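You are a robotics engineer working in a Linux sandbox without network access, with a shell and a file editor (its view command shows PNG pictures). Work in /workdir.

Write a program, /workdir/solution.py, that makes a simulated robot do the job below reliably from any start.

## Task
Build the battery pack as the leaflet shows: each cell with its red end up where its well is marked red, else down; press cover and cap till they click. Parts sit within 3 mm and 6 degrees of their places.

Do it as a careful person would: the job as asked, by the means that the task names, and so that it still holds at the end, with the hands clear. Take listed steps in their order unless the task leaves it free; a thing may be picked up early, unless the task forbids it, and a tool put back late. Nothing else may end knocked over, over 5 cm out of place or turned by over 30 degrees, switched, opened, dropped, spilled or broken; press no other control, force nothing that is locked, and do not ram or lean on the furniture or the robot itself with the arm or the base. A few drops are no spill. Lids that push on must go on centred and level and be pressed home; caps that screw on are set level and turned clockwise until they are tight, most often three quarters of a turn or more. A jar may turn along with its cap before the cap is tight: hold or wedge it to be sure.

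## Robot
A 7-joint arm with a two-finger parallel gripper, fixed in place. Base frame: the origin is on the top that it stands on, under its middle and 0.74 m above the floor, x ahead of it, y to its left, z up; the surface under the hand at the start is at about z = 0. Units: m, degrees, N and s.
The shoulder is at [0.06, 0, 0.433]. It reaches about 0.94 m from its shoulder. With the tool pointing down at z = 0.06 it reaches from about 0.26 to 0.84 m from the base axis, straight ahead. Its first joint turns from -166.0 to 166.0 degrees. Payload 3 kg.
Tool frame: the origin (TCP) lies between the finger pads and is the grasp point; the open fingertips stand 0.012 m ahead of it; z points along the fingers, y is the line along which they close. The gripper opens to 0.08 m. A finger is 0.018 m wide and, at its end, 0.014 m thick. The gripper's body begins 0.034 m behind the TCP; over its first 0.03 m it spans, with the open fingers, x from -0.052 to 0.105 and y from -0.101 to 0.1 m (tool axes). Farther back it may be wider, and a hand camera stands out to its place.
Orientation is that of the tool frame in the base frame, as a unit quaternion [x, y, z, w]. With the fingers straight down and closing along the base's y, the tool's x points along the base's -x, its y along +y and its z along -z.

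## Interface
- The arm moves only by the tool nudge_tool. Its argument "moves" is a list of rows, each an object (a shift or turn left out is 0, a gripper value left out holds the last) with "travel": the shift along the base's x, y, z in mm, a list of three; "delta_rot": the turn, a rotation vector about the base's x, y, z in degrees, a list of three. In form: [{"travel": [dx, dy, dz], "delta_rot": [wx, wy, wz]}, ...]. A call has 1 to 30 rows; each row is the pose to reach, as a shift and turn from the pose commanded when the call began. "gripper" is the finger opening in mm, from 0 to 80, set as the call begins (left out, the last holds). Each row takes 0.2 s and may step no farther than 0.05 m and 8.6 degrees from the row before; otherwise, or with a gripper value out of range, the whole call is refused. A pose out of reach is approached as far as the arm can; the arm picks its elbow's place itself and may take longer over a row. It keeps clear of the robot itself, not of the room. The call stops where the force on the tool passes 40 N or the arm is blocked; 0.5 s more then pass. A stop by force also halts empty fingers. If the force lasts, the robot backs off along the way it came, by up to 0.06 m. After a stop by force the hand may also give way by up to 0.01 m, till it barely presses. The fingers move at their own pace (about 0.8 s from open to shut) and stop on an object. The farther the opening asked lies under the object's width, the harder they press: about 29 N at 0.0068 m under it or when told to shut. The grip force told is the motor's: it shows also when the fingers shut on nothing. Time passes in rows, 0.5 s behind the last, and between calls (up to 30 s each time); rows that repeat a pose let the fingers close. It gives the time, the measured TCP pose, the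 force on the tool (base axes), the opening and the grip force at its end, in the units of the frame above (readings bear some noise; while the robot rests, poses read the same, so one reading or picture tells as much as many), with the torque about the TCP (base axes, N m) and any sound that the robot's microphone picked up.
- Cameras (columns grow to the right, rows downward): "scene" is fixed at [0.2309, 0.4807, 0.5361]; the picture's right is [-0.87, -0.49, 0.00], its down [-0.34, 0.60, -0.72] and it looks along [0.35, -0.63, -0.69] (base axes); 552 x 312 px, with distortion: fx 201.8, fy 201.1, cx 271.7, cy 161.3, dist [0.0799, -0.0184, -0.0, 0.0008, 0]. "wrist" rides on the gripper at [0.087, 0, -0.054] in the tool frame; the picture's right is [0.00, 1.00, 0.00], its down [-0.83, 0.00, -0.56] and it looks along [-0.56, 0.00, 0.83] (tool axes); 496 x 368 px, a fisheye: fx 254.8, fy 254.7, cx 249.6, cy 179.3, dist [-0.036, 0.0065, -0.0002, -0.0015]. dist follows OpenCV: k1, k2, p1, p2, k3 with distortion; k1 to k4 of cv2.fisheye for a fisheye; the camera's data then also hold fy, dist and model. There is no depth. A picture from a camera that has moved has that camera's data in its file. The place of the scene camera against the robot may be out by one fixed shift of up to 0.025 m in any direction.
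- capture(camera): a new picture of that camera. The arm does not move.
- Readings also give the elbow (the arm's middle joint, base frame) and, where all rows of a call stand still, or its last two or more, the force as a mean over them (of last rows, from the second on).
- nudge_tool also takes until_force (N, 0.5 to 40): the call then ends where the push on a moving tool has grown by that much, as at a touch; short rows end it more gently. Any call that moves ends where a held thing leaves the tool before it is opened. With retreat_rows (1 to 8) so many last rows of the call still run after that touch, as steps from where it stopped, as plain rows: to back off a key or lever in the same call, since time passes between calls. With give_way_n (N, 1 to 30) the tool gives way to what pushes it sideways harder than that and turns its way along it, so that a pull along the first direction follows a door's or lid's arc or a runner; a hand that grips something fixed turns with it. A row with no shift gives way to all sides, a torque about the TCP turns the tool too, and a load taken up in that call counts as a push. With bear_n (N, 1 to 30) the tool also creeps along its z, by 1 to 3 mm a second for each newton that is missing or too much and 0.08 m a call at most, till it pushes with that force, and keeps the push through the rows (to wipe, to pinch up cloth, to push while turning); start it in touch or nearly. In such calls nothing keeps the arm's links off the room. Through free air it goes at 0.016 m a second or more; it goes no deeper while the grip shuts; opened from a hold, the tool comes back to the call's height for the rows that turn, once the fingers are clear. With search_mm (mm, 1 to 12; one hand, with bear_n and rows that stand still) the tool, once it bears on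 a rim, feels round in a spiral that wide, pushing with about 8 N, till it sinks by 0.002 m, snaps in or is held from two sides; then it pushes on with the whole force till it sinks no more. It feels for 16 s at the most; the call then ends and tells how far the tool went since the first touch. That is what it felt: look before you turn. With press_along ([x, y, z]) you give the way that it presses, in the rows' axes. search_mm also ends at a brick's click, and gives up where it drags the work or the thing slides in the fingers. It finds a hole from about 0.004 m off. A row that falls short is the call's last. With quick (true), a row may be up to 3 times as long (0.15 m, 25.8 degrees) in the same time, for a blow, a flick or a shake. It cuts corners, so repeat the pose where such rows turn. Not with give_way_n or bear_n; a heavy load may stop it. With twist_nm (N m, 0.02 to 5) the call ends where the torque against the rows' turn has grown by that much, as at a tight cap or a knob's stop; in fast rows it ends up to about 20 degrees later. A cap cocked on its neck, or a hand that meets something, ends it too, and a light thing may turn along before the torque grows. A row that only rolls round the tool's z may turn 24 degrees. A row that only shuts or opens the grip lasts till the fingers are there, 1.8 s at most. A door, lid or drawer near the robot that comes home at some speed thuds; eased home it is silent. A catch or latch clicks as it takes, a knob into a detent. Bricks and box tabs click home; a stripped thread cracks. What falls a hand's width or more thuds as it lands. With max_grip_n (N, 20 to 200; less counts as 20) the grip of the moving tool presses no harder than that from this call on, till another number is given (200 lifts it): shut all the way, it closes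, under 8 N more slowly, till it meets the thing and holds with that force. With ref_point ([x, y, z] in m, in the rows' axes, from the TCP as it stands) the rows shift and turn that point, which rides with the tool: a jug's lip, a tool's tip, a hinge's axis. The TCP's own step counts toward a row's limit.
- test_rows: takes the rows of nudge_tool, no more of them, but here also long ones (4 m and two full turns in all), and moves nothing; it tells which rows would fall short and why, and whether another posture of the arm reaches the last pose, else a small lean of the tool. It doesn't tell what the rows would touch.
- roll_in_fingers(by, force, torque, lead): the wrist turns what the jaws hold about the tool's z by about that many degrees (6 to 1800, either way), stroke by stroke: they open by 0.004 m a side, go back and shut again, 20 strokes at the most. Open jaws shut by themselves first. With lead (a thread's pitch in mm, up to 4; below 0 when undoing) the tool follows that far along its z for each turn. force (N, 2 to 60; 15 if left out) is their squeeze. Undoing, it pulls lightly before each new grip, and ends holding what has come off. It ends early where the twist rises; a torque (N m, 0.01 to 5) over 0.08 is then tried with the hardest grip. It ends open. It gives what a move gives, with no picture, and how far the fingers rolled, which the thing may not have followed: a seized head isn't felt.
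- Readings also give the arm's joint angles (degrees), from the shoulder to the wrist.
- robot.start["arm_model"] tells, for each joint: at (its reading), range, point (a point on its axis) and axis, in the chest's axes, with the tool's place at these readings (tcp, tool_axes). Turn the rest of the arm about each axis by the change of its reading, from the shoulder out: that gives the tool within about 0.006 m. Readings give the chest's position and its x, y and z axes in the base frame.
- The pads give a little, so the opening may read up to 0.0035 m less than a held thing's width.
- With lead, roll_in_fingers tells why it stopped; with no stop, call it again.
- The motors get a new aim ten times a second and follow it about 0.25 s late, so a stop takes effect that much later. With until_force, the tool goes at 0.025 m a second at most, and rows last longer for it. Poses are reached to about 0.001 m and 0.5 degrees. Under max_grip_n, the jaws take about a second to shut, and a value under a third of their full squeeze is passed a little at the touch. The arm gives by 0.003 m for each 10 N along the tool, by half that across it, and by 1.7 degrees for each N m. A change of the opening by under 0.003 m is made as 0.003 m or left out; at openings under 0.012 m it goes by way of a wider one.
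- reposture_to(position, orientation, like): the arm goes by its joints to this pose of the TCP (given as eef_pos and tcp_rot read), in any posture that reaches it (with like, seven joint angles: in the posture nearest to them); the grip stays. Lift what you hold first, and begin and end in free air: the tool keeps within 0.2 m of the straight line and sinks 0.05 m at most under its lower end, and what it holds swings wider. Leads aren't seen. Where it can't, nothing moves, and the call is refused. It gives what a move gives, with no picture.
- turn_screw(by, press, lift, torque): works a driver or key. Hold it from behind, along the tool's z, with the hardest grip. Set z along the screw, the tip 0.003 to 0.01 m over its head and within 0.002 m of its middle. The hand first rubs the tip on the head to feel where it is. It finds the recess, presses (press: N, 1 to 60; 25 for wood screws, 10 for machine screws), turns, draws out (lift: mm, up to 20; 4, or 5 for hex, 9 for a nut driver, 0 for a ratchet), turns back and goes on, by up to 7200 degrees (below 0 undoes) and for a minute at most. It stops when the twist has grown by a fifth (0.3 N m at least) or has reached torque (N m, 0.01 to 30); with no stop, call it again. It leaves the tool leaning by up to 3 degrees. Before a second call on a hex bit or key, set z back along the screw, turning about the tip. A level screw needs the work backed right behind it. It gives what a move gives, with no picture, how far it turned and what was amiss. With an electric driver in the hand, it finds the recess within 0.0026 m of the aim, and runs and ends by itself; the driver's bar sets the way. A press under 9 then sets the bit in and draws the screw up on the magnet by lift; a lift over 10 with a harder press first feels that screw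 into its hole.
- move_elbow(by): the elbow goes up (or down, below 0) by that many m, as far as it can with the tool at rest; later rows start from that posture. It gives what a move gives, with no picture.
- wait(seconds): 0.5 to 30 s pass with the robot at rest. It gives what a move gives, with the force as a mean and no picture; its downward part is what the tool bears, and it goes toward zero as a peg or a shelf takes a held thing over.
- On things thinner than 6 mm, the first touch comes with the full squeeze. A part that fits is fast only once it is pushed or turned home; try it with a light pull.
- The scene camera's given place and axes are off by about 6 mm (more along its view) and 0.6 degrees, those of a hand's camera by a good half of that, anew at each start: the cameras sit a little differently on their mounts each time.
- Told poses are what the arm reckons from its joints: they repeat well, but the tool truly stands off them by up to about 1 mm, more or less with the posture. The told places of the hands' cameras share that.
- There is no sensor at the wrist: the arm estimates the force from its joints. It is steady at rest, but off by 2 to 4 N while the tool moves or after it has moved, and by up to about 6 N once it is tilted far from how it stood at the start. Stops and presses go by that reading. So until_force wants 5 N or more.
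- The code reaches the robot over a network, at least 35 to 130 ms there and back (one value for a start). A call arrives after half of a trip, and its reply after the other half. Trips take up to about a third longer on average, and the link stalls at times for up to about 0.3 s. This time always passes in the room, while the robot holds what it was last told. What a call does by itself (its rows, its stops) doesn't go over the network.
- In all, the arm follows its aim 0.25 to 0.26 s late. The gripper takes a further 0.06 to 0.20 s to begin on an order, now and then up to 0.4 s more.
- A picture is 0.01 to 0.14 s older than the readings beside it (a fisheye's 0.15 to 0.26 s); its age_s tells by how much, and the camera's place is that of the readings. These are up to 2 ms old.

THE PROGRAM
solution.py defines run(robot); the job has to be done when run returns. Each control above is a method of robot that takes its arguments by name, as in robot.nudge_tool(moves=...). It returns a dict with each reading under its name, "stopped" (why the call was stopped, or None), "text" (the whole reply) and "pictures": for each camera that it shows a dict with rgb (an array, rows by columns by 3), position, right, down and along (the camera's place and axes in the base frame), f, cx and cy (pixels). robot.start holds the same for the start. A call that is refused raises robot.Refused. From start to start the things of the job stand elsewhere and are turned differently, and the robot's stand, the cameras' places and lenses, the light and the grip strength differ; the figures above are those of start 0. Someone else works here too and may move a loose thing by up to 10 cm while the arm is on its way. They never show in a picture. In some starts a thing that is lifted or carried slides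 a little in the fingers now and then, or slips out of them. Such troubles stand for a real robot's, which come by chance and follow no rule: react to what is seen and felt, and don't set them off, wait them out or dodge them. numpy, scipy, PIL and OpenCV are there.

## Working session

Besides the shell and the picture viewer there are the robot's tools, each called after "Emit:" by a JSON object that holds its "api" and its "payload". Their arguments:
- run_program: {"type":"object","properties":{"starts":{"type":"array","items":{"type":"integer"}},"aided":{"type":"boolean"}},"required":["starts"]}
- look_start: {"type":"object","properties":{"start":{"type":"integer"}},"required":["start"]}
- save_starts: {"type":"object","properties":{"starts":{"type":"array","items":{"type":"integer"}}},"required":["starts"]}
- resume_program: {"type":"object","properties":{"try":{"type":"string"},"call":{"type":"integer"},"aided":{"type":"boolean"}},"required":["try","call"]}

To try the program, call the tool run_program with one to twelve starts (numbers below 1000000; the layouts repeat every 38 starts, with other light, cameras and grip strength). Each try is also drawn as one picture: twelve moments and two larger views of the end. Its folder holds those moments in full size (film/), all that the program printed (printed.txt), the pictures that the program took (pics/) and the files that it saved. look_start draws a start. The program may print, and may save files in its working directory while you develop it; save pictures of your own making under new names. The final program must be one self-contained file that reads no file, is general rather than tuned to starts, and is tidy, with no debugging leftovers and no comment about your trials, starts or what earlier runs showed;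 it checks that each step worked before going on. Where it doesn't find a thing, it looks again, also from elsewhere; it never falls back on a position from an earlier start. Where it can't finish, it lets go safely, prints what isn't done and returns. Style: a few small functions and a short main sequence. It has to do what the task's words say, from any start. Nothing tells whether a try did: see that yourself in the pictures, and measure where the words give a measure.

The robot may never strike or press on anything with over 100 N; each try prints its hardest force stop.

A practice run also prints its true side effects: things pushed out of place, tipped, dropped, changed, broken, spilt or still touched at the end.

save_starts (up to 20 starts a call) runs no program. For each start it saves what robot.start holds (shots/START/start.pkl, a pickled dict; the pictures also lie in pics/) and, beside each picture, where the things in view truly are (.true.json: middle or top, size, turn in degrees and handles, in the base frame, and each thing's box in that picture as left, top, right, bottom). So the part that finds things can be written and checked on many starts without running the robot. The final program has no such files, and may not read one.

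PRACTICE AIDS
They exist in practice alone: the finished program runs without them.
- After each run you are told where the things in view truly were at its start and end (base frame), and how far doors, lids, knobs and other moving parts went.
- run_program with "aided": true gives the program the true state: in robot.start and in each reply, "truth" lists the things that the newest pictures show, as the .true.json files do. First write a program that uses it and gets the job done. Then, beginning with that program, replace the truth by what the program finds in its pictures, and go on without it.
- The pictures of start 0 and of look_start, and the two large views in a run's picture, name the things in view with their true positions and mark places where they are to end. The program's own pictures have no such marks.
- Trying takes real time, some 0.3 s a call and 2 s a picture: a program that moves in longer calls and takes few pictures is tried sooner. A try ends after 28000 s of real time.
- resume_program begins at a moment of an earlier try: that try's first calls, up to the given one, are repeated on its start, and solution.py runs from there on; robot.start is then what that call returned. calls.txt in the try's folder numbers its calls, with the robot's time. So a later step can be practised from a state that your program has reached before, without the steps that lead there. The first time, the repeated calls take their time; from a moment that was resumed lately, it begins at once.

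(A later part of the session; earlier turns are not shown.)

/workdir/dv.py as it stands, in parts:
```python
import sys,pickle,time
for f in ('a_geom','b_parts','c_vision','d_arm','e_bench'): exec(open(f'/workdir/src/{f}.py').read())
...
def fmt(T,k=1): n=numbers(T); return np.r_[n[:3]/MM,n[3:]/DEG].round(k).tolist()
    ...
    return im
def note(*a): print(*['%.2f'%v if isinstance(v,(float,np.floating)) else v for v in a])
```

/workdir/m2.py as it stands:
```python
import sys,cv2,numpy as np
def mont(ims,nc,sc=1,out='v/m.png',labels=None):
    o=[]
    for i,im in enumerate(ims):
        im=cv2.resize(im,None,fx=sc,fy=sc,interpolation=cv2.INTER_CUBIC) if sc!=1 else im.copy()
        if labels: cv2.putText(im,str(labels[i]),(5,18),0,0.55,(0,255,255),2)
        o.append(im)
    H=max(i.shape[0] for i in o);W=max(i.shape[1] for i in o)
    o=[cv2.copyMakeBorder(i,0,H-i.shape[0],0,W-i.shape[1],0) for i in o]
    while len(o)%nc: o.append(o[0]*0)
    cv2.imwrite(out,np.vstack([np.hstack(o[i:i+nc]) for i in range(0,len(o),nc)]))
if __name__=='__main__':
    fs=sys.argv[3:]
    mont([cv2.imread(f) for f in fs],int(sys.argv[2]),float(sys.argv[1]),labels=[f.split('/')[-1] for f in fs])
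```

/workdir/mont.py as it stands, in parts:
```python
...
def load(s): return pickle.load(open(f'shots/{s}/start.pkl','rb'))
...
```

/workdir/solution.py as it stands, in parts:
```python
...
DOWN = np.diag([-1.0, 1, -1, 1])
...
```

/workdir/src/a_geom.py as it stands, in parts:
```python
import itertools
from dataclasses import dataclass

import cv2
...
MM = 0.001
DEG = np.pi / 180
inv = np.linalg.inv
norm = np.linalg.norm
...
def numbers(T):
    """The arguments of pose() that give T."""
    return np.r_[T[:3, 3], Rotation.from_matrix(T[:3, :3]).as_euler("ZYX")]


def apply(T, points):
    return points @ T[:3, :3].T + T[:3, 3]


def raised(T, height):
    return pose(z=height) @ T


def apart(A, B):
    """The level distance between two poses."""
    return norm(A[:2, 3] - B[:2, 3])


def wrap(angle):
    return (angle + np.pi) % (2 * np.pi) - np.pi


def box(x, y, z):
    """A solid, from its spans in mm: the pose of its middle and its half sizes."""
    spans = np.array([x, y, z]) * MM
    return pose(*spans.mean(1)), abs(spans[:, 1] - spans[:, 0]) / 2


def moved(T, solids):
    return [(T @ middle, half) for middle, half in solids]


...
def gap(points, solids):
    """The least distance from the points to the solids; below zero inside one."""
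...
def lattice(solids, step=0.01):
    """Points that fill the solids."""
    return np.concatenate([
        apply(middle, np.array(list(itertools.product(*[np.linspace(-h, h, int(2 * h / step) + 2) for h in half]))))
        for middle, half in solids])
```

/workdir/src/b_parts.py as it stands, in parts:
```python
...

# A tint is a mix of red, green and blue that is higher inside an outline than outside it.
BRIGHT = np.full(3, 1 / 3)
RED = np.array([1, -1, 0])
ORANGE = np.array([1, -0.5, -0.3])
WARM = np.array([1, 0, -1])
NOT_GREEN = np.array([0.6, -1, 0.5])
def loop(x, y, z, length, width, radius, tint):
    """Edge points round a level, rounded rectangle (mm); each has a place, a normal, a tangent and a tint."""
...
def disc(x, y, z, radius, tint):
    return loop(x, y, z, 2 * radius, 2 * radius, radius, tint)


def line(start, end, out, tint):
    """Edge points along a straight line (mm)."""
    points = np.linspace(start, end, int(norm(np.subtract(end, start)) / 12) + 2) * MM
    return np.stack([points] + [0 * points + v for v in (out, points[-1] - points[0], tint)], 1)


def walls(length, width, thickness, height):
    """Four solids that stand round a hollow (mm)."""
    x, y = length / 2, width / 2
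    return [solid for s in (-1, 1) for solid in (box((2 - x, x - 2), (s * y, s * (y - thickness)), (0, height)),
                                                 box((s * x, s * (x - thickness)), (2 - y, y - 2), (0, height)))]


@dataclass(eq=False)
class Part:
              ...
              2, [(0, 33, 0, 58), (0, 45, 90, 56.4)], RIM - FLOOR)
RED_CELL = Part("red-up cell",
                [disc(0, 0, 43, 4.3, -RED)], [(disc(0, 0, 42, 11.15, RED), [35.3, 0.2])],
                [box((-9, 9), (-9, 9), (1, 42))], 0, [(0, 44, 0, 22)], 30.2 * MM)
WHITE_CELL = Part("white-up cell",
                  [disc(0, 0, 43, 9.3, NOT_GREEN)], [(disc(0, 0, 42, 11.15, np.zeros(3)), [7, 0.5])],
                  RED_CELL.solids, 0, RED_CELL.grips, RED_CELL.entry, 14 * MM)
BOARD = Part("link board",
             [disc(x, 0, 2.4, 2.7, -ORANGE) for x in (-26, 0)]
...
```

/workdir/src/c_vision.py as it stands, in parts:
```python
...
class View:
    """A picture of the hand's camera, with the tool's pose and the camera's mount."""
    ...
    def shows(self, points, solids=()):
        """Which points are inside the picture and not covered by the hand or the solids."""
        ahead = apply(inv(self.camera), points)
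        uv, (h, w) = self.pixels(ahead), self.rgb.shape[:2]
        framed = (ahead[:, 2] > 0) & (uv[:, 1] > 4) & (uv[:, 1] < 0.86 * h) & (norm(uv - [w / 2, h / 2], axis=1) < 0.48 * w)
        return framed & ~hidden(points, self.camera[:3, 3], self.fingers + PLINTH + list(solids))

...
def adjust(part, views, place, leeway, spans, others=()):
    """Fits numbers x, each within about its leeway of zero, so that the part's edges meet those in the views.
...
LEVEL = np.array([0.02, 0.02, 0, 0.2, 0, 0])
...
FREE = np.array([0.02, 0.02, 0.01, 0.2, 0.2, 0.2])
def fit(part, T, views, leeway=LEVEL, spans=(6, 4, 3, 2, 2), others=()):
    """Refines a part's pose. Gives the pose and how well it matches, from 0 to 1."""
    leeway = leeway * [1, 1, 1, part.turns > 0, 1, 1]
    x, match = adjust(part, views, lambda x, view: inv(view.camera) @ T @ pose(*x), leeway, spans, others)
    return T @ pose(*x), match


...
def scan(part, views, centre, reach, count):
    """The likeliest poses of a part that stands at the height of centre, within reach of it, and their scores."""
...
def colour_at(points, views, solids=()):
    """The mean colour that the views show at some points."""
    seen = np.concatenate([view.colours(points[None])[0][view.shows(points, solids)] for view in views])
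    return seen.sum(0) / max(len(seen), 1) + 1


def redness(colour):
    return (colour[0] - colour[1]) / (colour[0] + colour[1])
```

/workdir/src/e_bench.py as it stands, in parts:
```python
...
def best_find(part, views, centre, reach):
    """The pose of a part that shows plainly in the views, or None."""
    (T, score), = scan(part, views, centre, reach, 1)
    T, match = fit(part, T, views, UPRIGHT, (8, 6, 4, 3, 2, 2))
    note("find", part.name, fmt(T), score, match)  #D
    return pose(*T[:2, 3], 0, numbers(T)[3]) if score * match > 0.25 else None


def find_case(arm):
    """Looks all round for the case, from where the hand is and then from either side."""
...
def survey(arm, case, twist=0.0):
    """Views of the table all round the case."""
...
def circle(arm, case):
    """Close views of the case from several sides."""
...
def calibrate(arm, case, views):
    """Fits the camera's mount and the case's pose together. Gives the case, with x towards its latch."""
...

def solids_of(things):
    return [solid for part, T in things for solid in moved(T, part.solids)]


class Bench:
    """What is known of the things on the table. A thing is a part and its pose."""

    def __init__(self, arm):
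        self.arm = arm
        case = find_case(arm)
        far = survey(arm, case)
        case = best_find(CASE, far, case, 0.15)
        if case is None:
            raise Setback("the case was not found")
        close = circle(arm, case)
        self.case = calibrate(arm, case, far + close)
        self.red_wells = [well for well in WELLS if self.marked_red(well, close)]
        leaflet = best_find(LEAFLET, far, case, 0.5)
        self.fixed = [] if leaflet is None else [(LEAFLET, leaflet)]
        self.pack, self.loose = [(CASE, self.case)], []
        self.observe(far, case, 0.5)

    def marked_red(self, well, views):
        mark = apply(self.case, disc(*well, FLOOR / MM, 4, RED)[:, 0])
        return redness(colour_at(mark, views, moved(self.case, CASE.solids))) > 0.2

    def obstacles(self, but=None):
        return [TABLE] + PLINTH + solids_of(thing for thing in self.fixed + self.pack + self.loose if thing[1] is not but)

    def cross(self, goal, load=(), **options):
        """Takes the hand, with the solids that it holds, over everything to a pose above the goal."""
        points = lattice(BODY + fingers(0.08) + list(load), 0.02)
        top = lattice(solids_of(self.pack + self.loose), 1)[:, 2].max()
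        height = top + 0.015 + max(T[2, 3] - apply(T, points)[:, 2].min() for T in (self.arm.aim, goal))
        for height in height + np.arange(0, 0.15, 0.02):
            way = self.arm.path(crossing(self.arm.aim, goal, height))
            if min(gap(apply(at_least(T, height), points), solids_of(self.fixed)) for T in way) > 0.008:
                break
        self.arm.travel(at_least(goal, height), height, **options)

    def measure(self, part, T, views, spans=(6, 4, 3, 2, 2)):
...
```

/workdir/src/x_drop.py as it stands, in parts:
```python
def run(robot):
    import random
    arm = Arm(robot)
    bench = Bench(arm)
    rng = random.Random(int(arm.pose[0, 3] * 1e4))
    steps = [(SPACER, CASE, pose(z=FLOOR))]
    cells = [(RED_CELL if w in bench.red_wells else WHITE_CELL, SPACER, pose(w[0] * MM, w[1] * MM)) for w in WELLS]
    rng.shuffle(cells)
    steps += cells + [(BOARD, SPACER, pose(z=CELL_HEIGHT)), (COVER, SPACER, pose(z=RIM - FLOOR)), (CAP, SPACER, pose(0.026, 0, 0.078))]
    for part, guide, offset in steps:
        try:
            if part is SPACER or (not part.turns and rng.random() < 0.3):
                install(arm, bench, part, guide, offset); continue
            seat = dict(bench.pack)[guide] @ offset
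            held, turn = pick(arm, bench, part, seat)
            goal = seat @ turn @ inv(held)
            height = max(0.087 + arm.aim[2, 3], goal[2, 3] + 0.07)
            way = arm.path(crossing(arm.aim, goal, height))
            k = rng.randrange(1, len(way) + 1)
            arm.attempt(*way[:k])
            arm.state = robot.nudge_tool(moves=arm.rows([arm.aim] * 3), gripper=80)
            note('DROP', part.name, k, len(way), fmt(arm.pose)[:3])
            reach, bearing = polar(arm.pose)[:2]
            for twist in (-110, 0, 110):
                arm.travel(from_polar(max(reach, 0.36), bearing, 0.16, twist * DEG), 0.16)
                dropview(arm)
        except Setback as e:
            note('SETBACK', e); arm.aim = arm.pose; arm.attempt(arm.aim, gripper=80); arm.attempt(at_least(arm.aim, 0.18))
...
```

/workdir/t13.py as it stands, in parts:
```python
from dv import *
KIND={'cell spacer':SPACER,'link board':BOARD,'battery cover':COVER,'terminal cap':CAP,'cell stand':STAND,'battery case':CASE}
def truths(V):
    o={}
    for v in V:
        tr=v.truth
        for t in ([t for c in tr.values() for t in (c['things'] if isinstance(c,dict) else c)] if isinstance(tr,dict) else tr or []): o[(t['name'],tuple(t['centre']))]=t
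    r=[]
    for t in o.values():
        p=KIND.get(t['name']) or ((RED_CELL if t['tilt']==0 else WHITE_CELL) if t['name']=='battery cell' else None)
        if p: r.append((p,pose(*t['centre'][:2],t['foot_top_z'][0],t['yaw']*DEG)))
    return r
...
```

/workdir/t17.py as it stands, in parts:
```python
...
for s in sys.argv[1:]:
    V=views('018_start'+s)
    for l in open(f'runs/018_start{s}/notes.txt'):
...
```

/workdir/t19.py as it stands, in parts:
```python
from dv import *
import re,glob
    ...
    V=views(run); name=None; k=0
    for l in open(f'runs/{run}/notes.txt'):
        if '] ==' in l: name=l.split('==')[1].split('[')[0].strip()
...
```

View /workdir/v/m.png

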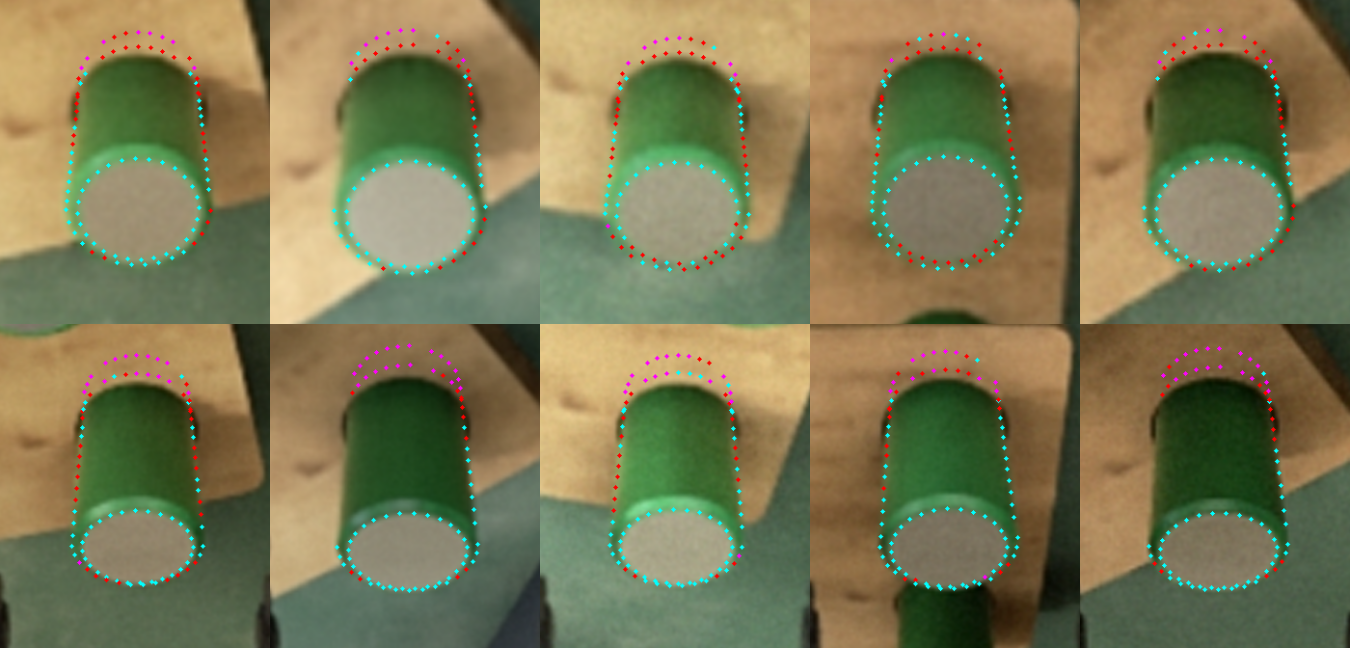

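```bash
cd /workdir; cp -r src src_v1; python - <<'EOF'
def sub(f,a,b):
    s=open(f).read(); assert a in s,(f,a); open(f,'w').write(s.replace(a,b))
# ---- geometry
sub('src/a_geom.py','import itertools\n','''"""Builds the battery pack: spacer, eight cells, link board, cover and cap.

Each part is found by fitting its outline to pictures of the hand's camera, gripped where the hand has most room,
and felt into its place by light touches. A part that was moved, has slid or has fallen is sought and taken anew.
"""
import itertools
''')
sub('src/a_geom.py','from dataclasses import dataclass\n','from dataclasses import dataclass, field\n')
sub('src/a_geom.py','''def box(x, y, z):''','''def tilt(T):
    """The angle between a pose's z and the vertical."""
    return np.arccos(np.clip(T[2, 2], -1, 1))


def box(x, y, z):''')
# ---- parts
s=open('src/b_parts.py').read()
a=s.index('@dataclass'); b=s.index('WELLS =')
s=s[:a]+'''def grips(x, z, widths):
    """Grasps at a point of a part (mm), for each turn of the hand (degrees) and the part's width that way (mm).

    A grasp is the tool's pose in the part's frame, and the width between the pads."""
    return [(pose(x * MM, 0, z * MM, yaw * DEG, lean * DEG) @ DOWN, width * MM)
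            for yaw, width in widths.items() for lean in (0, 15, -15, 30, 45)]


@dataclass(eq=False)
class Part:
    """A thing in its own frame: the origin is under its middle, x points to the latch end."""
    name: str
    marks: list             # outlines on its faces: holes, labels, contacts
    prisms: list            # the outline of a top, and the heights (mm) at which its wall ends or changes colour
    solids: list
    turns: int              # in how many turns it looks the same; 0 for a cell
    grasps: list = field(default_factory=list)
    entry: float = 0        # how far above its seat it first meets the pack
    drop: float = 0         # how far above its seat it is let go, to keep the fingers off its neighbours
    floor: float = None     # the height at which cells stand in its holes
    clicks: bool = False

    def turned(self, T):
        """The poses that look the same as T."""
        return [T @ pose(yaw=yaw) for yaw in np.linspace(0, 2 * np.pi, self.turns or 12, endpoint=False)]

    def outline(self, eye):
        """The marks, and the silhouette as seen from the eye, which has no tint."""
        edges = list(self.marks)
        for top, feet in self.prisms:
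            top = top * [[1], [1], [1], [0]]
            facing = ((eye - top[:, 0]) * top[:, 1]).sum(1) > 0
            edges.append(top[facing != (eye[2] > top[0, 0, 2])])
            for foot in feet:
                edges.append(top[facing | (foot == feet[-1] and eye[2] < foot * MM)])
                edges[-1][:, 0, 2] = foot * MM
            for corner in top[facing != np.roll(facing, 1)]:
                heights = np.arange(feet[-1] * MM + 0.003, corner[0, 2] - 0.002, 0.003)
                edges.append(np.tile(corner, (len(heights), 1, 1)))
                edges[-1][:, 0, 2], edges[-1][:, 2] = heights, [0, 0, 1]
        return np.concatenate(edges)


WELLS = [(x, y) for x in (-39, -13, 13, 39) for y in (-13, 13)]
FLOOR, RIM, CELL_HEIGHT, CELL_RADIUS = 14.3 * MM, 32 * MM, 43 * MM, 11 * MM

CASE = Part(
    "case",
    marks=[disc(x, y, FLOOR / MM, 9, np.array([1, -0.3, 0])) for x, y in WELLS] + [loop(0, 0, 20, 163.4, 103.3, 6, RED)],
    prisms=[(loop(0, 0, RIM / MM, 118, 66, 8.5, -WARM), [20])],
    solids=[box((-80, 80), (-50, 50), (0, 13))] + walls(162, 102, 16, 19) + walls(117, 65, 2, 31), turns=2)
SPACER = Part(
    "spacer",
    marks=[disc(x, y, 30.2, 11.65, -BRIGHT) for x, y in WELLS],
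    prisms=[(loop(0, 0, 30.2, 109.7, 57.7, 7.4, BRIGHT), [0])],
    solids=[box((-53, 53), (-27, 27), (1, 29))] + [box((x - 2.2, x + 2.2), (-2.2, 2.2), (29, 51)) for x in (-26, 0, 26)],
    turns=2, grasps=grips(0, 33, {0: 58}) + grips(0, 45, {90: 56.4}), entry=RIM - FLOOR, floor=0)
RED_CELL = Part(
    "red-up cell",
    marks=[disc(0, 0, 43, 4.3, -RED)],
    prisms=[(disc(0, 0, 42, 11.15, RED), [35.3, 0.2])],
    solids=[box((-9, 9), (-9, 9), (1, 42))], turns=0, grasps=grips(0, 44, {0: 22}), entry=30.2 * MM)
WHITE_CELL = Part(
    "white-up cell",
    marks=[disc(0, 0, 43, 9.3, NOT_GREEN)],
    prisms=[(disc(0, 0, 42, 11.15, np.zeros(3)), [7, 0.5])],
    solids=RED_CELL.solids, turns=0, grasps=RED_CELL.grasps, entry=RED_CELL.entry, drop=14 * MM)
BOARD = Part(
    "link board",
    marks=[disc(x, 0, 2.4, 2.7, -ORANGE) for x in (-26, 0)]
    + [loop(x, y, 2.4, 24.2, 8.2, 0.3, -WARM) for x in (-26, 1) for y in (-15, 15)]
    + [loop(x, 0, 46.2, 4.2, 12.2, 0.3, WARM) for x in (21, 31)],
    prisms=[(loop(0, 0, 2.4, 104.2, 52.2, 8.6, RED), [0])],
    solids=[box((-50, 50), (-24, 24), (0.5, 1.5)), box((15, 37), (-9.5, 9.5), (2, 45))],
    turns=1, grasps=grips(26, 42, {0: 18, 90: 21, 180: 18, 270: 21}), entry=8 * MM)
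COVER = Part(
    "cover",
    marks=[loop(-25.2, 0, 38.7, 50.3, 40.3, 0.3, BRIGHT), loop(26, 0, 71.8, 25.8, 21.8, 0.3, -BRIGHT)],
    prisms=[(loop(0, 0, 38.7, 118, 66, 8.6, NOT_GREEN), [0]), (loop(26, 0, 71.8, 33.8, 29.7, 5.7, BRIGHT), [38.7])],
    solids=[box((-56, 56), (-30, 30), (1, 38)), box((10.5, 41.5), (-13, 13), (38, 71))],
    turns=1, grasps=grips(26, 68, {0: 30, 90: 34, 180: 30, 270: 34}), entry=12.5 * MM, clicks=True)
CAP = Part(
    "cap", marks=[],
    prisms=[(loop(0, 0, 14.8, 41, 37, 8.1, ORANGE), [0])],
    solids=[box((-18, 18), (-16, 16), (1, 14))],
    turns=2, grasps=grips(0, 15, {0: 37, 90: 41}), entry=11.5 * MM, clicks=True)
STAND = Part(
    "cell stand",
    marks=[disc(x, y, 17, 12, -BRIGHT) for x in (-27, 27) for y in (-27, 27)],
    prisms=[(loop(0, 0, 17, 100, 100, 6, RED), [0])],
    solids=[box((-48, 48), (-48, 48), (0, 16.5))], turns=4, floor=5 * MM)
LEAFLET = Part(
    "leaflet",
    marks=[line((-210, 0, 6), (210, 0, 6), (0, -1, 0), BRIGHT)]
    + [line((s * 210, 6, 16), (s * 210, 60, 110), (s, 0, 0), BRIGHT) for s in (-1, 1)],
    prisms=[], solids=moved(pose(roll=60 * DEG), [box((-209, 209), (6, 305), (-30, 2))]), turns=1)
TABLE = box((-2000, 2000), (-2000, 2000), (-100, 0))
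SUPPLY = {STAND: 2, SPACER: 1, COVER: 1, BOARD: 1, RED_CELL: 4, WHITE_CELL: 4, CAP: 1}

# A cell on its side: how it looks from above, with x to its red end, and its pose in that outline as either kind.
LYING = Part("lying cell", [loop(-4, 0, 0, 35, 22, 1, -RED), loop(17.5, 0, 0, 8, 22, 1, RED)], [], [], 1)
LAID = {RED_CELL: pose(-CELL_HEIGHT / 2, pitch=90 * DEG), WHITE_CELL: pose(CELL_HEIGHT / 2, yaw=np.pi, pitch=90 * DEG)}
# The hand can hold a cell both lying and standing if it slants; from straight above it can only shift a lying one.
SLANTED = [(pose(-0.0055, 0, 0.036, pitch=-lean * DEG) @ pose(yaw=yaw * DEG) @ DOWN, 2 * CELL_RADIUS)
           for lean, yaw in ((40, 0), (60, 180))]
OVERHEAD = [(pose(-0.003, 0, CELL_HEIGHT / 2, pitch=-90 * DEG) @ pose(yaw=yaw * DEG) @ DOWN, width * MM)
            for yaw, width in {0: 22, 90: 43, 180: 22, 270: 43}.items()]
'''
s=s.replace('# A tint is','DOWN = np.diag([-1.0, 1, -1, 1])    # the tool\'s pose when it points straight down\n\n# A tint is')
open('src/b_parts.py','w').write(s)
# ---- vision
sub('src/c_vision.py','''    """Refines a part's pose. Gives the pose and how well it matches, from 0 to 1."""
    leeway = leeway * [1, 1, 1, part.turns > 0, 1, 1]
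    x, match = adjust(part, views, lambda x, view: inv(view.camera) @ T @ pose(*x), leeway, spans, others)
    return T @ pose(*x), match
''','''    """Refines a part's pose, along and about the base's axes. Gives the pose and how well it matches, from 0 to 1."""
    def shifted(x):
        return pose(*(T[:3, 3] + x[:3]), *x[3:]) @ pose(*-T[:3, 3]) @ T

    x, match = adjust(part, views, lambda x, view: inv(view.camera) @ shifted(x), leeway, spans, others)
    return shifted(x), match
''')
EOF
cat > src/d_arm.py <<'EOF'
# ---------------------------------------------------------------- the arm

SHOULDER = 0.06             # the first joint's axis lies this far ahead of the base's
WRIST_MIDDLE = -45 * DEG    # the middle of the last joint's range
PLINTH = [box((-200, 148), (-131, 217), (75, 100)), box((-60, 125), (-70, 70), (100, 430))]
HAND = [box((-26, 26), (-101, 101), (-130, -34)), box((-52, -26), (-101, 101), (-130, -45)),
        box((26, 101), (-22, 22), (-100, -53)), box((60, 88), (-22, 22), (-53, -38))]


class Setback(Exception):
    """A step did not work."""


def fingers(opening):
    """The fingers as solids in the tool's frame."""
    half = opening / MM / 2
    return [solid for s in (-1, 1) for solid in (box((-9, 9), (s * half, s * (half + 14.5)), (-12, 12)),
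                                                 box((-11, 11), (s * (half + 4), s * (half + 28)), (-40, -12)))]


def polar(tool):
    """A tool pose as the arm takes it: reach, bearing, height, the wrist's twist, pitch and roll."""
    x, y, z, yaw, pitch, roll = numbers(tool @ DOWN)
    bearing = np.arctan2(y, x - SHOULDER)
    return np.array([np.hypot(y, x - SHOULDER), bearing, z, wrap(bearing - yaw - WRIST_MIDDLE), pitch, roll])


def from_polar(reach, bearing, z, twist, pitch=0.0, roll=0.0):
    x, y = SHOULDER + reach * np.cos(bearing), reach * np.sin(bearing)
    return pose(x, y, z, bearing - twist - WRIST_MIDDLE, pitch, roll) @ DOWN


def at_least(tool, height):
    return raised(tool, max(0, height - tool[2, 3]))


def crossing(start, goal, height):
    """The corners of a way from above one tool pose to above another, which turns the hand clear of the base."""
    ends = [at_least(T, height) for T in (start, goal)]
    if norm(ends[0] - ends[1]) < 0.1:
        return ends
    return [ends[0], *(from_polar(0.3, *p[1:]) for p in map(polar, ends) if p[0] < 0.3), ends[1]]


class Arm:
    """Moves the tool to poses in the base frame, and takes pictures with the hand's camera."""

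    def __init__(self, robot):
        self.robot, self.state = robot, robot.start
        self.aim = self.pose                # the pose last commanded
        self.load = self.held = None        # the part in the fingers, and its pose in the tool's frame
        self.clicks = 0
        picture, camera = robot.start["pictures"]["wrist"], np.eye(4)
        camera[:3] = np.transpose([picture[key] for key in ("right", "down", "along", "position")])
        self.mount = inv(self.pose) @ camera

    @property
    def pose(self):
        T = pose(*self.state["eef_pos"])
        T[:3, :3] = Rotation.from_quat(self.state["tcp_rot"]).as_matrix()
        return T

    @property
    def opening(self):
        return self.state["gripper_width"]

    def call(self, control, **arguments):
        try:
            reply = getattr(self.robot, control)(**arguments)
        except self.robot.Refused as refusal:
            raise Setback(f"the robot refused: {refusal}") from None
        self.clicks += "snap" in reply.get("heard", "")
        return reply

    def look(self):
        return View(self.call("capture", camera="wrist")["pictures"]["wrist"], self.pose, self.mount, self.opening)

    def path(self, goals, pace=1):
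        """Poses, a row apart, that swing round the shoulder through the goals."""
        poses = []
        for a, b in itertools.pairwise(polar(T) for T in [self.aim, *goals]):
            d = b - a
            length, turn = norm([d[0], d[1] * max(a[0], b[0]), d[2]]), norm([d[1] - d[3], d[4], d[5]])
            rows = int(max(length / 0.045 / pace, turn / (8 * DEG) / max(pace, 1))) + 1
            poses += [from_polar(*p) for p in np.linspace(a, b, rows + 1)[1:]]
        return poses

    def rows(self, poses):
        return [{"travel": ((T - self.aim)[:3, 3] / MM).tolist(),
                 "delta_rot": Rotation.from_matrix((T @ inv(self.aim))[:3, :3]).as_rotvec(degrees=True).tolist()}
                for T in poses]

    def reaches(self, goal, height):
        """Whether the arm can cross over at that height and come down to the goal."""
        poses = self.path(crossing(self.aim, goal, height) + [goal], 3)
        return "would fall short" not in self.call("test_rows", moves=self.rows(poses))

    def attempt(self, *goals, **options):
        """Moves through the goals. Gives False if the arm was stopped on the way."""
        poses = self.path(goals, 0.6 if self.load else 1)
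        for first in range(0, len(poses), 20):
            leg = poses[first:first + 20]
            self.state = self.call("nudge_tool", moves=self.rows(leg), **options)
            stopped = self.state["stopped"] or ""
            if self.opening < 0.005:
                self.load = None
            if "as much as was asked" in stopped:
                self.aim = raised(leg[-1], (self.pose - leg[-1])[2, 3])
                return False
            if stopped or "out of reach" in self.state["text"] or apart(self.pose, leg[-1]) > 0.01:
                self.aim = self.pose
                return False
            self.aim = self.pose if "bear_n" in options else leg[-1]
        return True

    def move(self, *goals, **options):
        """Moves through the goals and comes to rest."""
        if not self.attempt(*goals, goals[-1], **options):
            raise Setback((self.state["stopped"] or "the arm fell short").split(";")[0])
        if norm((self.pose - self.aim)[:3, 3]) > 1.5 * MM and norm(self.state["wrist_force"]) < 5:
            self.aim = self.pose

    def home_in(self, goal, **options):
        """Moves to the goal, making up for half of the error with which the arm has met its last aim."""
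        self.aim = from_polar(*(polar(self.aim) + wrap(polar(self.pose) - polar(self.aim)) / 2))
        self.move(goal, **options)

    def travel(self, goal, height, **options):
        """Rises to the height, crosses over and comes down to the goal."""
        if not self.reaches(goal, height):
            self.unwind()
        up, *way, over = crossing(self.aim, goal, height)
        self.move(up, up, *way, over, over, goal, **options)

    def unwind(self):
        """Brings elbow and forearm back into the upright plane, which they leave for work near the base."""
        if np.abs(self.state["joint angles"])[[2, 4]].max() > 45:
            _, bearing, _, twist = polar(self.aim)[:4]
            self.attempt(at_least(self.aim, 0.2))
            self.attempt(from_polar(0.42, bearing, 0.28, twist))
            goal = from_polar(0.42, bearing, 0.28, twist)
            self.state = self.call("reposture_to", position=goal[:3, 3].tolist(),
                                   orientation=Rotation.from_matrix(goal[:3, :3]).as_quat().tolist(),
                                   like=[bearing / DEG, 0, 0, 148, 0, 32, (twist + WRIST_MIDDLE) / DEG])
            self.aim = self.pose
            note("  unwound", self.state["joint angles"])  #D

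    def grip(self, opening):
        self.move(self.aim, gripper=float(np.clip(opening / MM, 0, 80)))

    def release(self):
        """Lets go, and lifts the hand clear."""
        self.load = None
        self.grip(self.opening + 0.008)
        self.move(raised(self.aim, 0.05))
EOF
python - <<'EOF'
s=open('/workdir/src/e_bench.py').read()
a=s.index('def solids_of')
s=s[:a]+'''def solids_of(things):
    return [solid for part, T in things for solid in moved(T, part.solids)]


def on_seat(part, T, seat):
    off = inv(seat) @ T
    return (norm(off[:3, 3]) < 0.004 and tilt(off) < 3 * DEG
            and abs(wrap(numbers(off)[3] * part.turns)) <= 4 * DEG * part.turns)


class Bench:
    """What is known of the things on the table. A thing is a part and its pose."""

    def __init__(self, arm):
        self.arm = arm
        case = find_case(arm)
        far = survey(arm, case)
        case = best_find(CASE, far, case, 0.15)
        if case is None:
            raise Setback("the case was not found")
        close = circle(arm, case)
        self.case = calibrate(arm, case, far + close)
        self.red_wells = [well for well in WELLS if self.marked_red(well, close)]
        leaflet = best_find(LEAFLET, far, case, 0.5)
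        self.fixed = [] if leaflet is None else [(LEAFLET, leaflet)]
        self.pack, self.loose = [(CASE, self.case)], []
        self.observe(far, case, 0.5)
        self.bounds = [T[:2, 3] for _, T in self.loose]     # the table reaches at least this far

    def marked_red(self, well, views):
        mark = apply(self.case, disc(*well, FLOOR / MM, 4, RED)[:, 0])
        return redness(colour_at(mark, views, moved(self.case, CASE.solids))) > 0.2

    def others(self, part=None, T=None):
        """All things but that part at about T."""
        return [(kind, at) for kind, at in self.fixed + self.pack + self.loose if kind is not part or apart(at, T) > 0.015]

    def forget(self, part, T):
        self.loose = [(kind, at) for kind, at in self.loose if kind is not part or apart(at, T) > 0.015]

    def missing(self, part):
        return SUPPLY[part] - sum(kind is part for kind, _ in self.pack + self.loose)

    def cross(self, goal, **options):
        """Takes the hand, with what it holds, over everything to a pose above the goal."""
        arm = self.arm
        points = lattice(HAND + fingers(0.08) + (moved(arm.held, arm.load.solids) if arm.load else []), 0.02)
        top = lattice(solids_of(self.pack + self.loose), 1)[:, 2].max()
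        height = top + 0.015 + max(T[2, 3] - apply(T, points)[:, 2].min() for T in (arm.aim, goal))
        for height in height + np.arange(0, 0.15, 0.02):
            way = arm.path(crossing(arm.aim, goal, height))
            if min(gap(apply(at_least(T, height), points), solids_of(self.fixed)) for T in way) > 0.008:
                break
        arm.travel(at_least(goal, height), height, **options)

    def clear_spots(self, part):
        """Poses in which a part could stand on the table with room around it."""
        solids, centre = PLINTH + solids_of(self.others()), self.case[:2, 3]
        spots = [pose(*(centre + share * (end - centre))) for end in self.bounds for share in (0.5, 0.65, 0.8, 0.95)]
        spots.sort(key=lambda T: abs(polar(T)[0] - 0.48) / 4 - gap(apply(T, np.array([[0, 0, 0.02], [0, 0, 0.08]])), solids))
        poses = [T @ pose(yaw=yaw * DEG) for T in spots[:4] for yaw in range(0, 360, 30)]
        return [T for T in poses if gap(apply(T, lattice(part.solids)), solids) > 0.005] or poses

    def settled(self, part, T):
        """A measured pose, put right where the part must be standing on the table or in a hole."""
        if tilt(T) > 4 * DEG:
            return T if part.turns else pose(*T[:3, 3], np.arctan2(T[1, 2], T[0, 2]), tilt(T))
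        floor = 0
        for kind, at in self.others():
            if kind.floor is not None and not part.turns and gap(np.array([[*T[:2, 3], at[2, 3] + 0.01]]), moved(at, kind.solids)) < 0:
                floor = at[2, 3] + kind.floor
        return pose(*T[:2, 3], floor if T[2, 3] < floor + 0.005 else T[2, 3], numbers(T)[3])

    def measure(self, part, T, views, leeway=LEVEL, spans=(6, 4, 3, 2, 2)):
        """Fits a part near a pose. Gives its pose and match, which is 0 for a cell that shows the wrong end."""
        stands = [(kind, at) for kind, at in self.loose if kind is STAND and part is not STAND]
        others = solids_of(stands + self.fixed + self.pack)
        T, match = fit(part, self.settled(part, T), views, leeway, spans, others)
        if not part.turns:
            end = np.concatenate([disc(0, 0, 43, 7, RED), disc(0, 0, 39, 11, RED)])[:, 0]
            match *= (redness(colour_at(apply(T, end), views, moved(T, part.solids))) > 0.12) == (part is RED_CELL)
        return T, match

    def admit(self, part, T, match):
        """Lists a loose part if it shows plainly and stands where nothing else does."""
        things = [(kind, at) for kind, at in self.others() if kind.floor is None or part.turns]
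        things = [(kind, at) for kind, at in things if part.floor is None or kind.turns]
        if match > 0.5 and gap(lattice(moved(T, part.solids)), solids_of(things)) > 0:
            self.loose.append((part, T))
            note("  seen", part.name, fmt(T), match)  #D

    def observe(self, views, centre, reach):
        """Brings the loose things up to date, as far as the views show them within reach of centre."""
        for part, count in SUPPLY.items():
            if sum(kind is part for kind, _ in self.pack) >= count:
                continue
            shown = [T for kind, T in self.loose if kind is part and apart(T, centre) < reach
                     and any(view.shows(apply(T, lattice(part.solids, 1))).mean() > 0.6 for view in views)]
            for T in shown:
                self.forget(part, T)
            guesses = shown + [T for T, score in scan(part, views, pose(*centre[:2, 3]), reach, 3 * count) if score > 0.4]
            guesses += [T @ pose(yaw=np.pi / 2) for T in guesses if part is CAP]
            for T, match in sorted((self.measure(part, T, views) for T in guesses), key=lambda found: -found[1]):
                self.admit(part, T, match)

    def search(self, views, centre, reach):
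        """Observes, and seeks what is then missing on top of other things, tilted or, if it is a cell, lying."""
        self.observe(views, centre, reach)
        for part in [part for part in SUPPLY if part.grasps and self.missing(part) > 0]:
            guesses, count = [], int(25 * reach)
            for z in np.arange(0, 0.07, 0.015):
                level = pose(*centre[:2, 3], z)
                guesses += scan(part, views, level, reach, count)
                if not part.turns:
                    guesses += [(T @ LAID[part], score) for T, score in scan(LYING, views, raised(level, CELL_RADIUS), reach, count)]
            found = [self.measure(part, T, views, FREE, (12, 8, 6, 4, 3, 2, 2)) for T, score in guesses if score > 0.25]
            for T, match in sorted(found, key=lambda found: -found[1]):
                if self.missing(part) > 0:
                    self.admit(part, self.settled(part, T), match)

    def look_around(self, spot):
        """Searches the table round a spot, from three sides."""
        reach, bearing = polar(spot)[:2]
        views = []
        for twist in (-110, 0, 110):
            self.cross(from_polar(np.clip(reach, 0.36, 0.7), bearing, 0.16, twist * DEG), gripper=80)
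            views.append(self.arm.look())
        self.search(views, spot, 0.2)

    def find(self, part):
        """A loose part of that kind: a fallen one if there is one, else the nearest. Surveys the table if none is known."""
        for twist in (0, -90 * DEG, None):
            poses = [T for kind, T in self.loose if kind is part]
            if poses:
                return min(poses, key=lambda T: apart(T, self.case) - tilt(T) - 20 * max(0, T[2, 3] - STAND.floor))
            if twist is not None:
                self.search(survey(self.arm, self.case, twist), self.case, 0.55)
        raise Setback(f"no {part.name} was found")

    def seat(self, guide, offset):
        return dict(self.pack)[guide] @ offset

    def adopt(self, part, seat):
        """Takes a loose part that sits on the seat into the pack. Gives whether there was one."""
        for kind, T in self.loose:
            if kind is part and on_seat(part, T, seat):
                self.forget(part, T)
                self.pack.append((part, pose(*T[:2, 3], seat[2, 3], numbers(T)[3])))
                return True
        return False

    def track(self, guide, view, solids=()):
        """Measures a part of the pack anew."""
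        index = [part for part, _ in self.pack].index(guide)
        others = solids_of(self.pack[:index] + self.pack[index + 1:]) + list(solids)
        T, match = fit(guide, self.pack[index][1], [view], LEVEL / 100, (3, 2, 2), others)
        note("  track", guide.name, fmt(inv(self.case) @ T)[:4], match)  #D
        if match > 0.5:
            self.pack[index] = guide, T
'''
open('/workdir/src/e_bench.py','w').write(s)
EOF
cat > t20.py <<'EOF'
from dv import *
import re,glob
P={p.name:p for p in SUPPLY}
def truthT(v,name): return [t for t in v.truth if t['name']==name]
TN={'spacer':'cell spacer','red-up cell':'battery cell','white-up cell':'battery cell','link board':'link board','cover':'battery cover','cap':'terminal cap'}
ims=[];lab=[]
for s in sys.argv[1:]:
    run='018_start'+s; V=views(run); b=Bench.__new__(Bench); b.loose=[]; b.fixed=[]; ev=[]
    txt=open(f'runs/{run}/notes.txt').read()
    n=eval(re.search(r'calib \[.*?\] (\[.*?\])',txt).group(1)); b.case=pose(*np.array(n[:3])*MM,n[3]*DEG); b.pack=[(CASE,b.case),(SPACER,raised(b.case,FLOOR))]
    i0=int(re.search(r'\[(\d+)\] calib',txt).group(1)); mount=V[-1].camera; M=inv(V[-1].tool)@V[-1].camera
    for v in V: v.camera=v.tool@M
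    for m in re.finditer(r'\[(\d+)\] DROP (.*?) \d+ \d+ (\[.*?\])',txt):
        i=int(m.group(1)); part=P[m.group(2)]; spot=pose(*np.array(eval(m.group(3)))*MM); vs=V[i:i+3]
        if len(vs)<3 or vs[2].tag!='dropview': continue
        prev=[t['middle'] for v in V[:i] for t in (v.truth or []) if t['name']==TN[part.name]]
        new={tuple(np.round(np.array(t['middle'])*1e3)) for v in vs for t in v.truth if t['name']==TN[part.name] and min(norm(np.subtract(t['middle'],p)) for p in prev)>.004}
        t0=time.time(); b.loose=[]; b.observe(vs,spot,.2); before=list(b.loose); SUP=dict(SUPPLY)
        for k in SUPPLY: SUPPLY[k]=sum(kind is k for kind,_ in b.pack+b.loose)+(4 if k is part and not part.turns else k is part)
        nt=note; note=lambda *a: None
        out=[]; note=lambda *a: out.append(a)
        b.search(vs,spot,.2); SUPPLY.update(SUP)
        print(s,i,part.name,'TRUE',[[int(x) for x in p] for p in new],'%.0fs'%(time.time()-t0))
        for a in out:
            if a[1]==part.name:
                n=a[2]; T=pose(*np.array(n[:3])*MM,*np.array(n[3:])*DEG); mid=apply(T,lattice(part.solids,1)); mid=(mid.max(0)+mid.min(0))/2/MM
                allt=[np.array(t['middle'])*1e3 for v in vs for t in v.truth if t['name']==TN[part.name]]
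                d=min([norm(mid-p) for p in allt]+[999]); dn=min([norm(mid-p) for p in new]+[999])
                if dn<8 or d>5: print('     ','HIT' if dn<8 else 'FALSE',mid.round(),'tilt',round(tilt(T)/DEG),'match %.2f'%a[3],'err %.1f'%d)
        note=lambda *a: None
EOF
sed -i 's/^def note(\*a): print/def note(*a): QUIET or print/; s/^import sys,pickle,time/import sys,pickle,time\nQUIET=False/' dv.py
python - <<'EOF'
s=open('/workdir/t20.py').read()
s=s.replace("from dv import *","exec(open('dv.py').read()); QUIET=True")
open('/workdir/t20.py','w').write(s)
EOF
(timeout 550 python t20.py 12 14 15 > v/a.txt 2>&1 &  timeout 550 python t20.py 16 17 19 > v/b.txt 2>&1; wait); cat v/a.txt v/b.txt
```

```text
Traceback (most recent call last):
  File "/workdir/t20.py", line 16, in <module>
    prev=[t['middle'] for v in V[:i] for t in (v.truth or []) if t['name']==TN[part.name]]
          ~^^^^^^^^^^
KeyError: 'middle'
Traceback (most recent call last):
  File "/workdir/t20.py", line 16, in <module>
    prev=[t['middle'] for v in V[:i] for t in (v.truth or []) if t['name']==TN[part.name]]
          ~^^^^^^^^^^
KeyError: 'middle'
```

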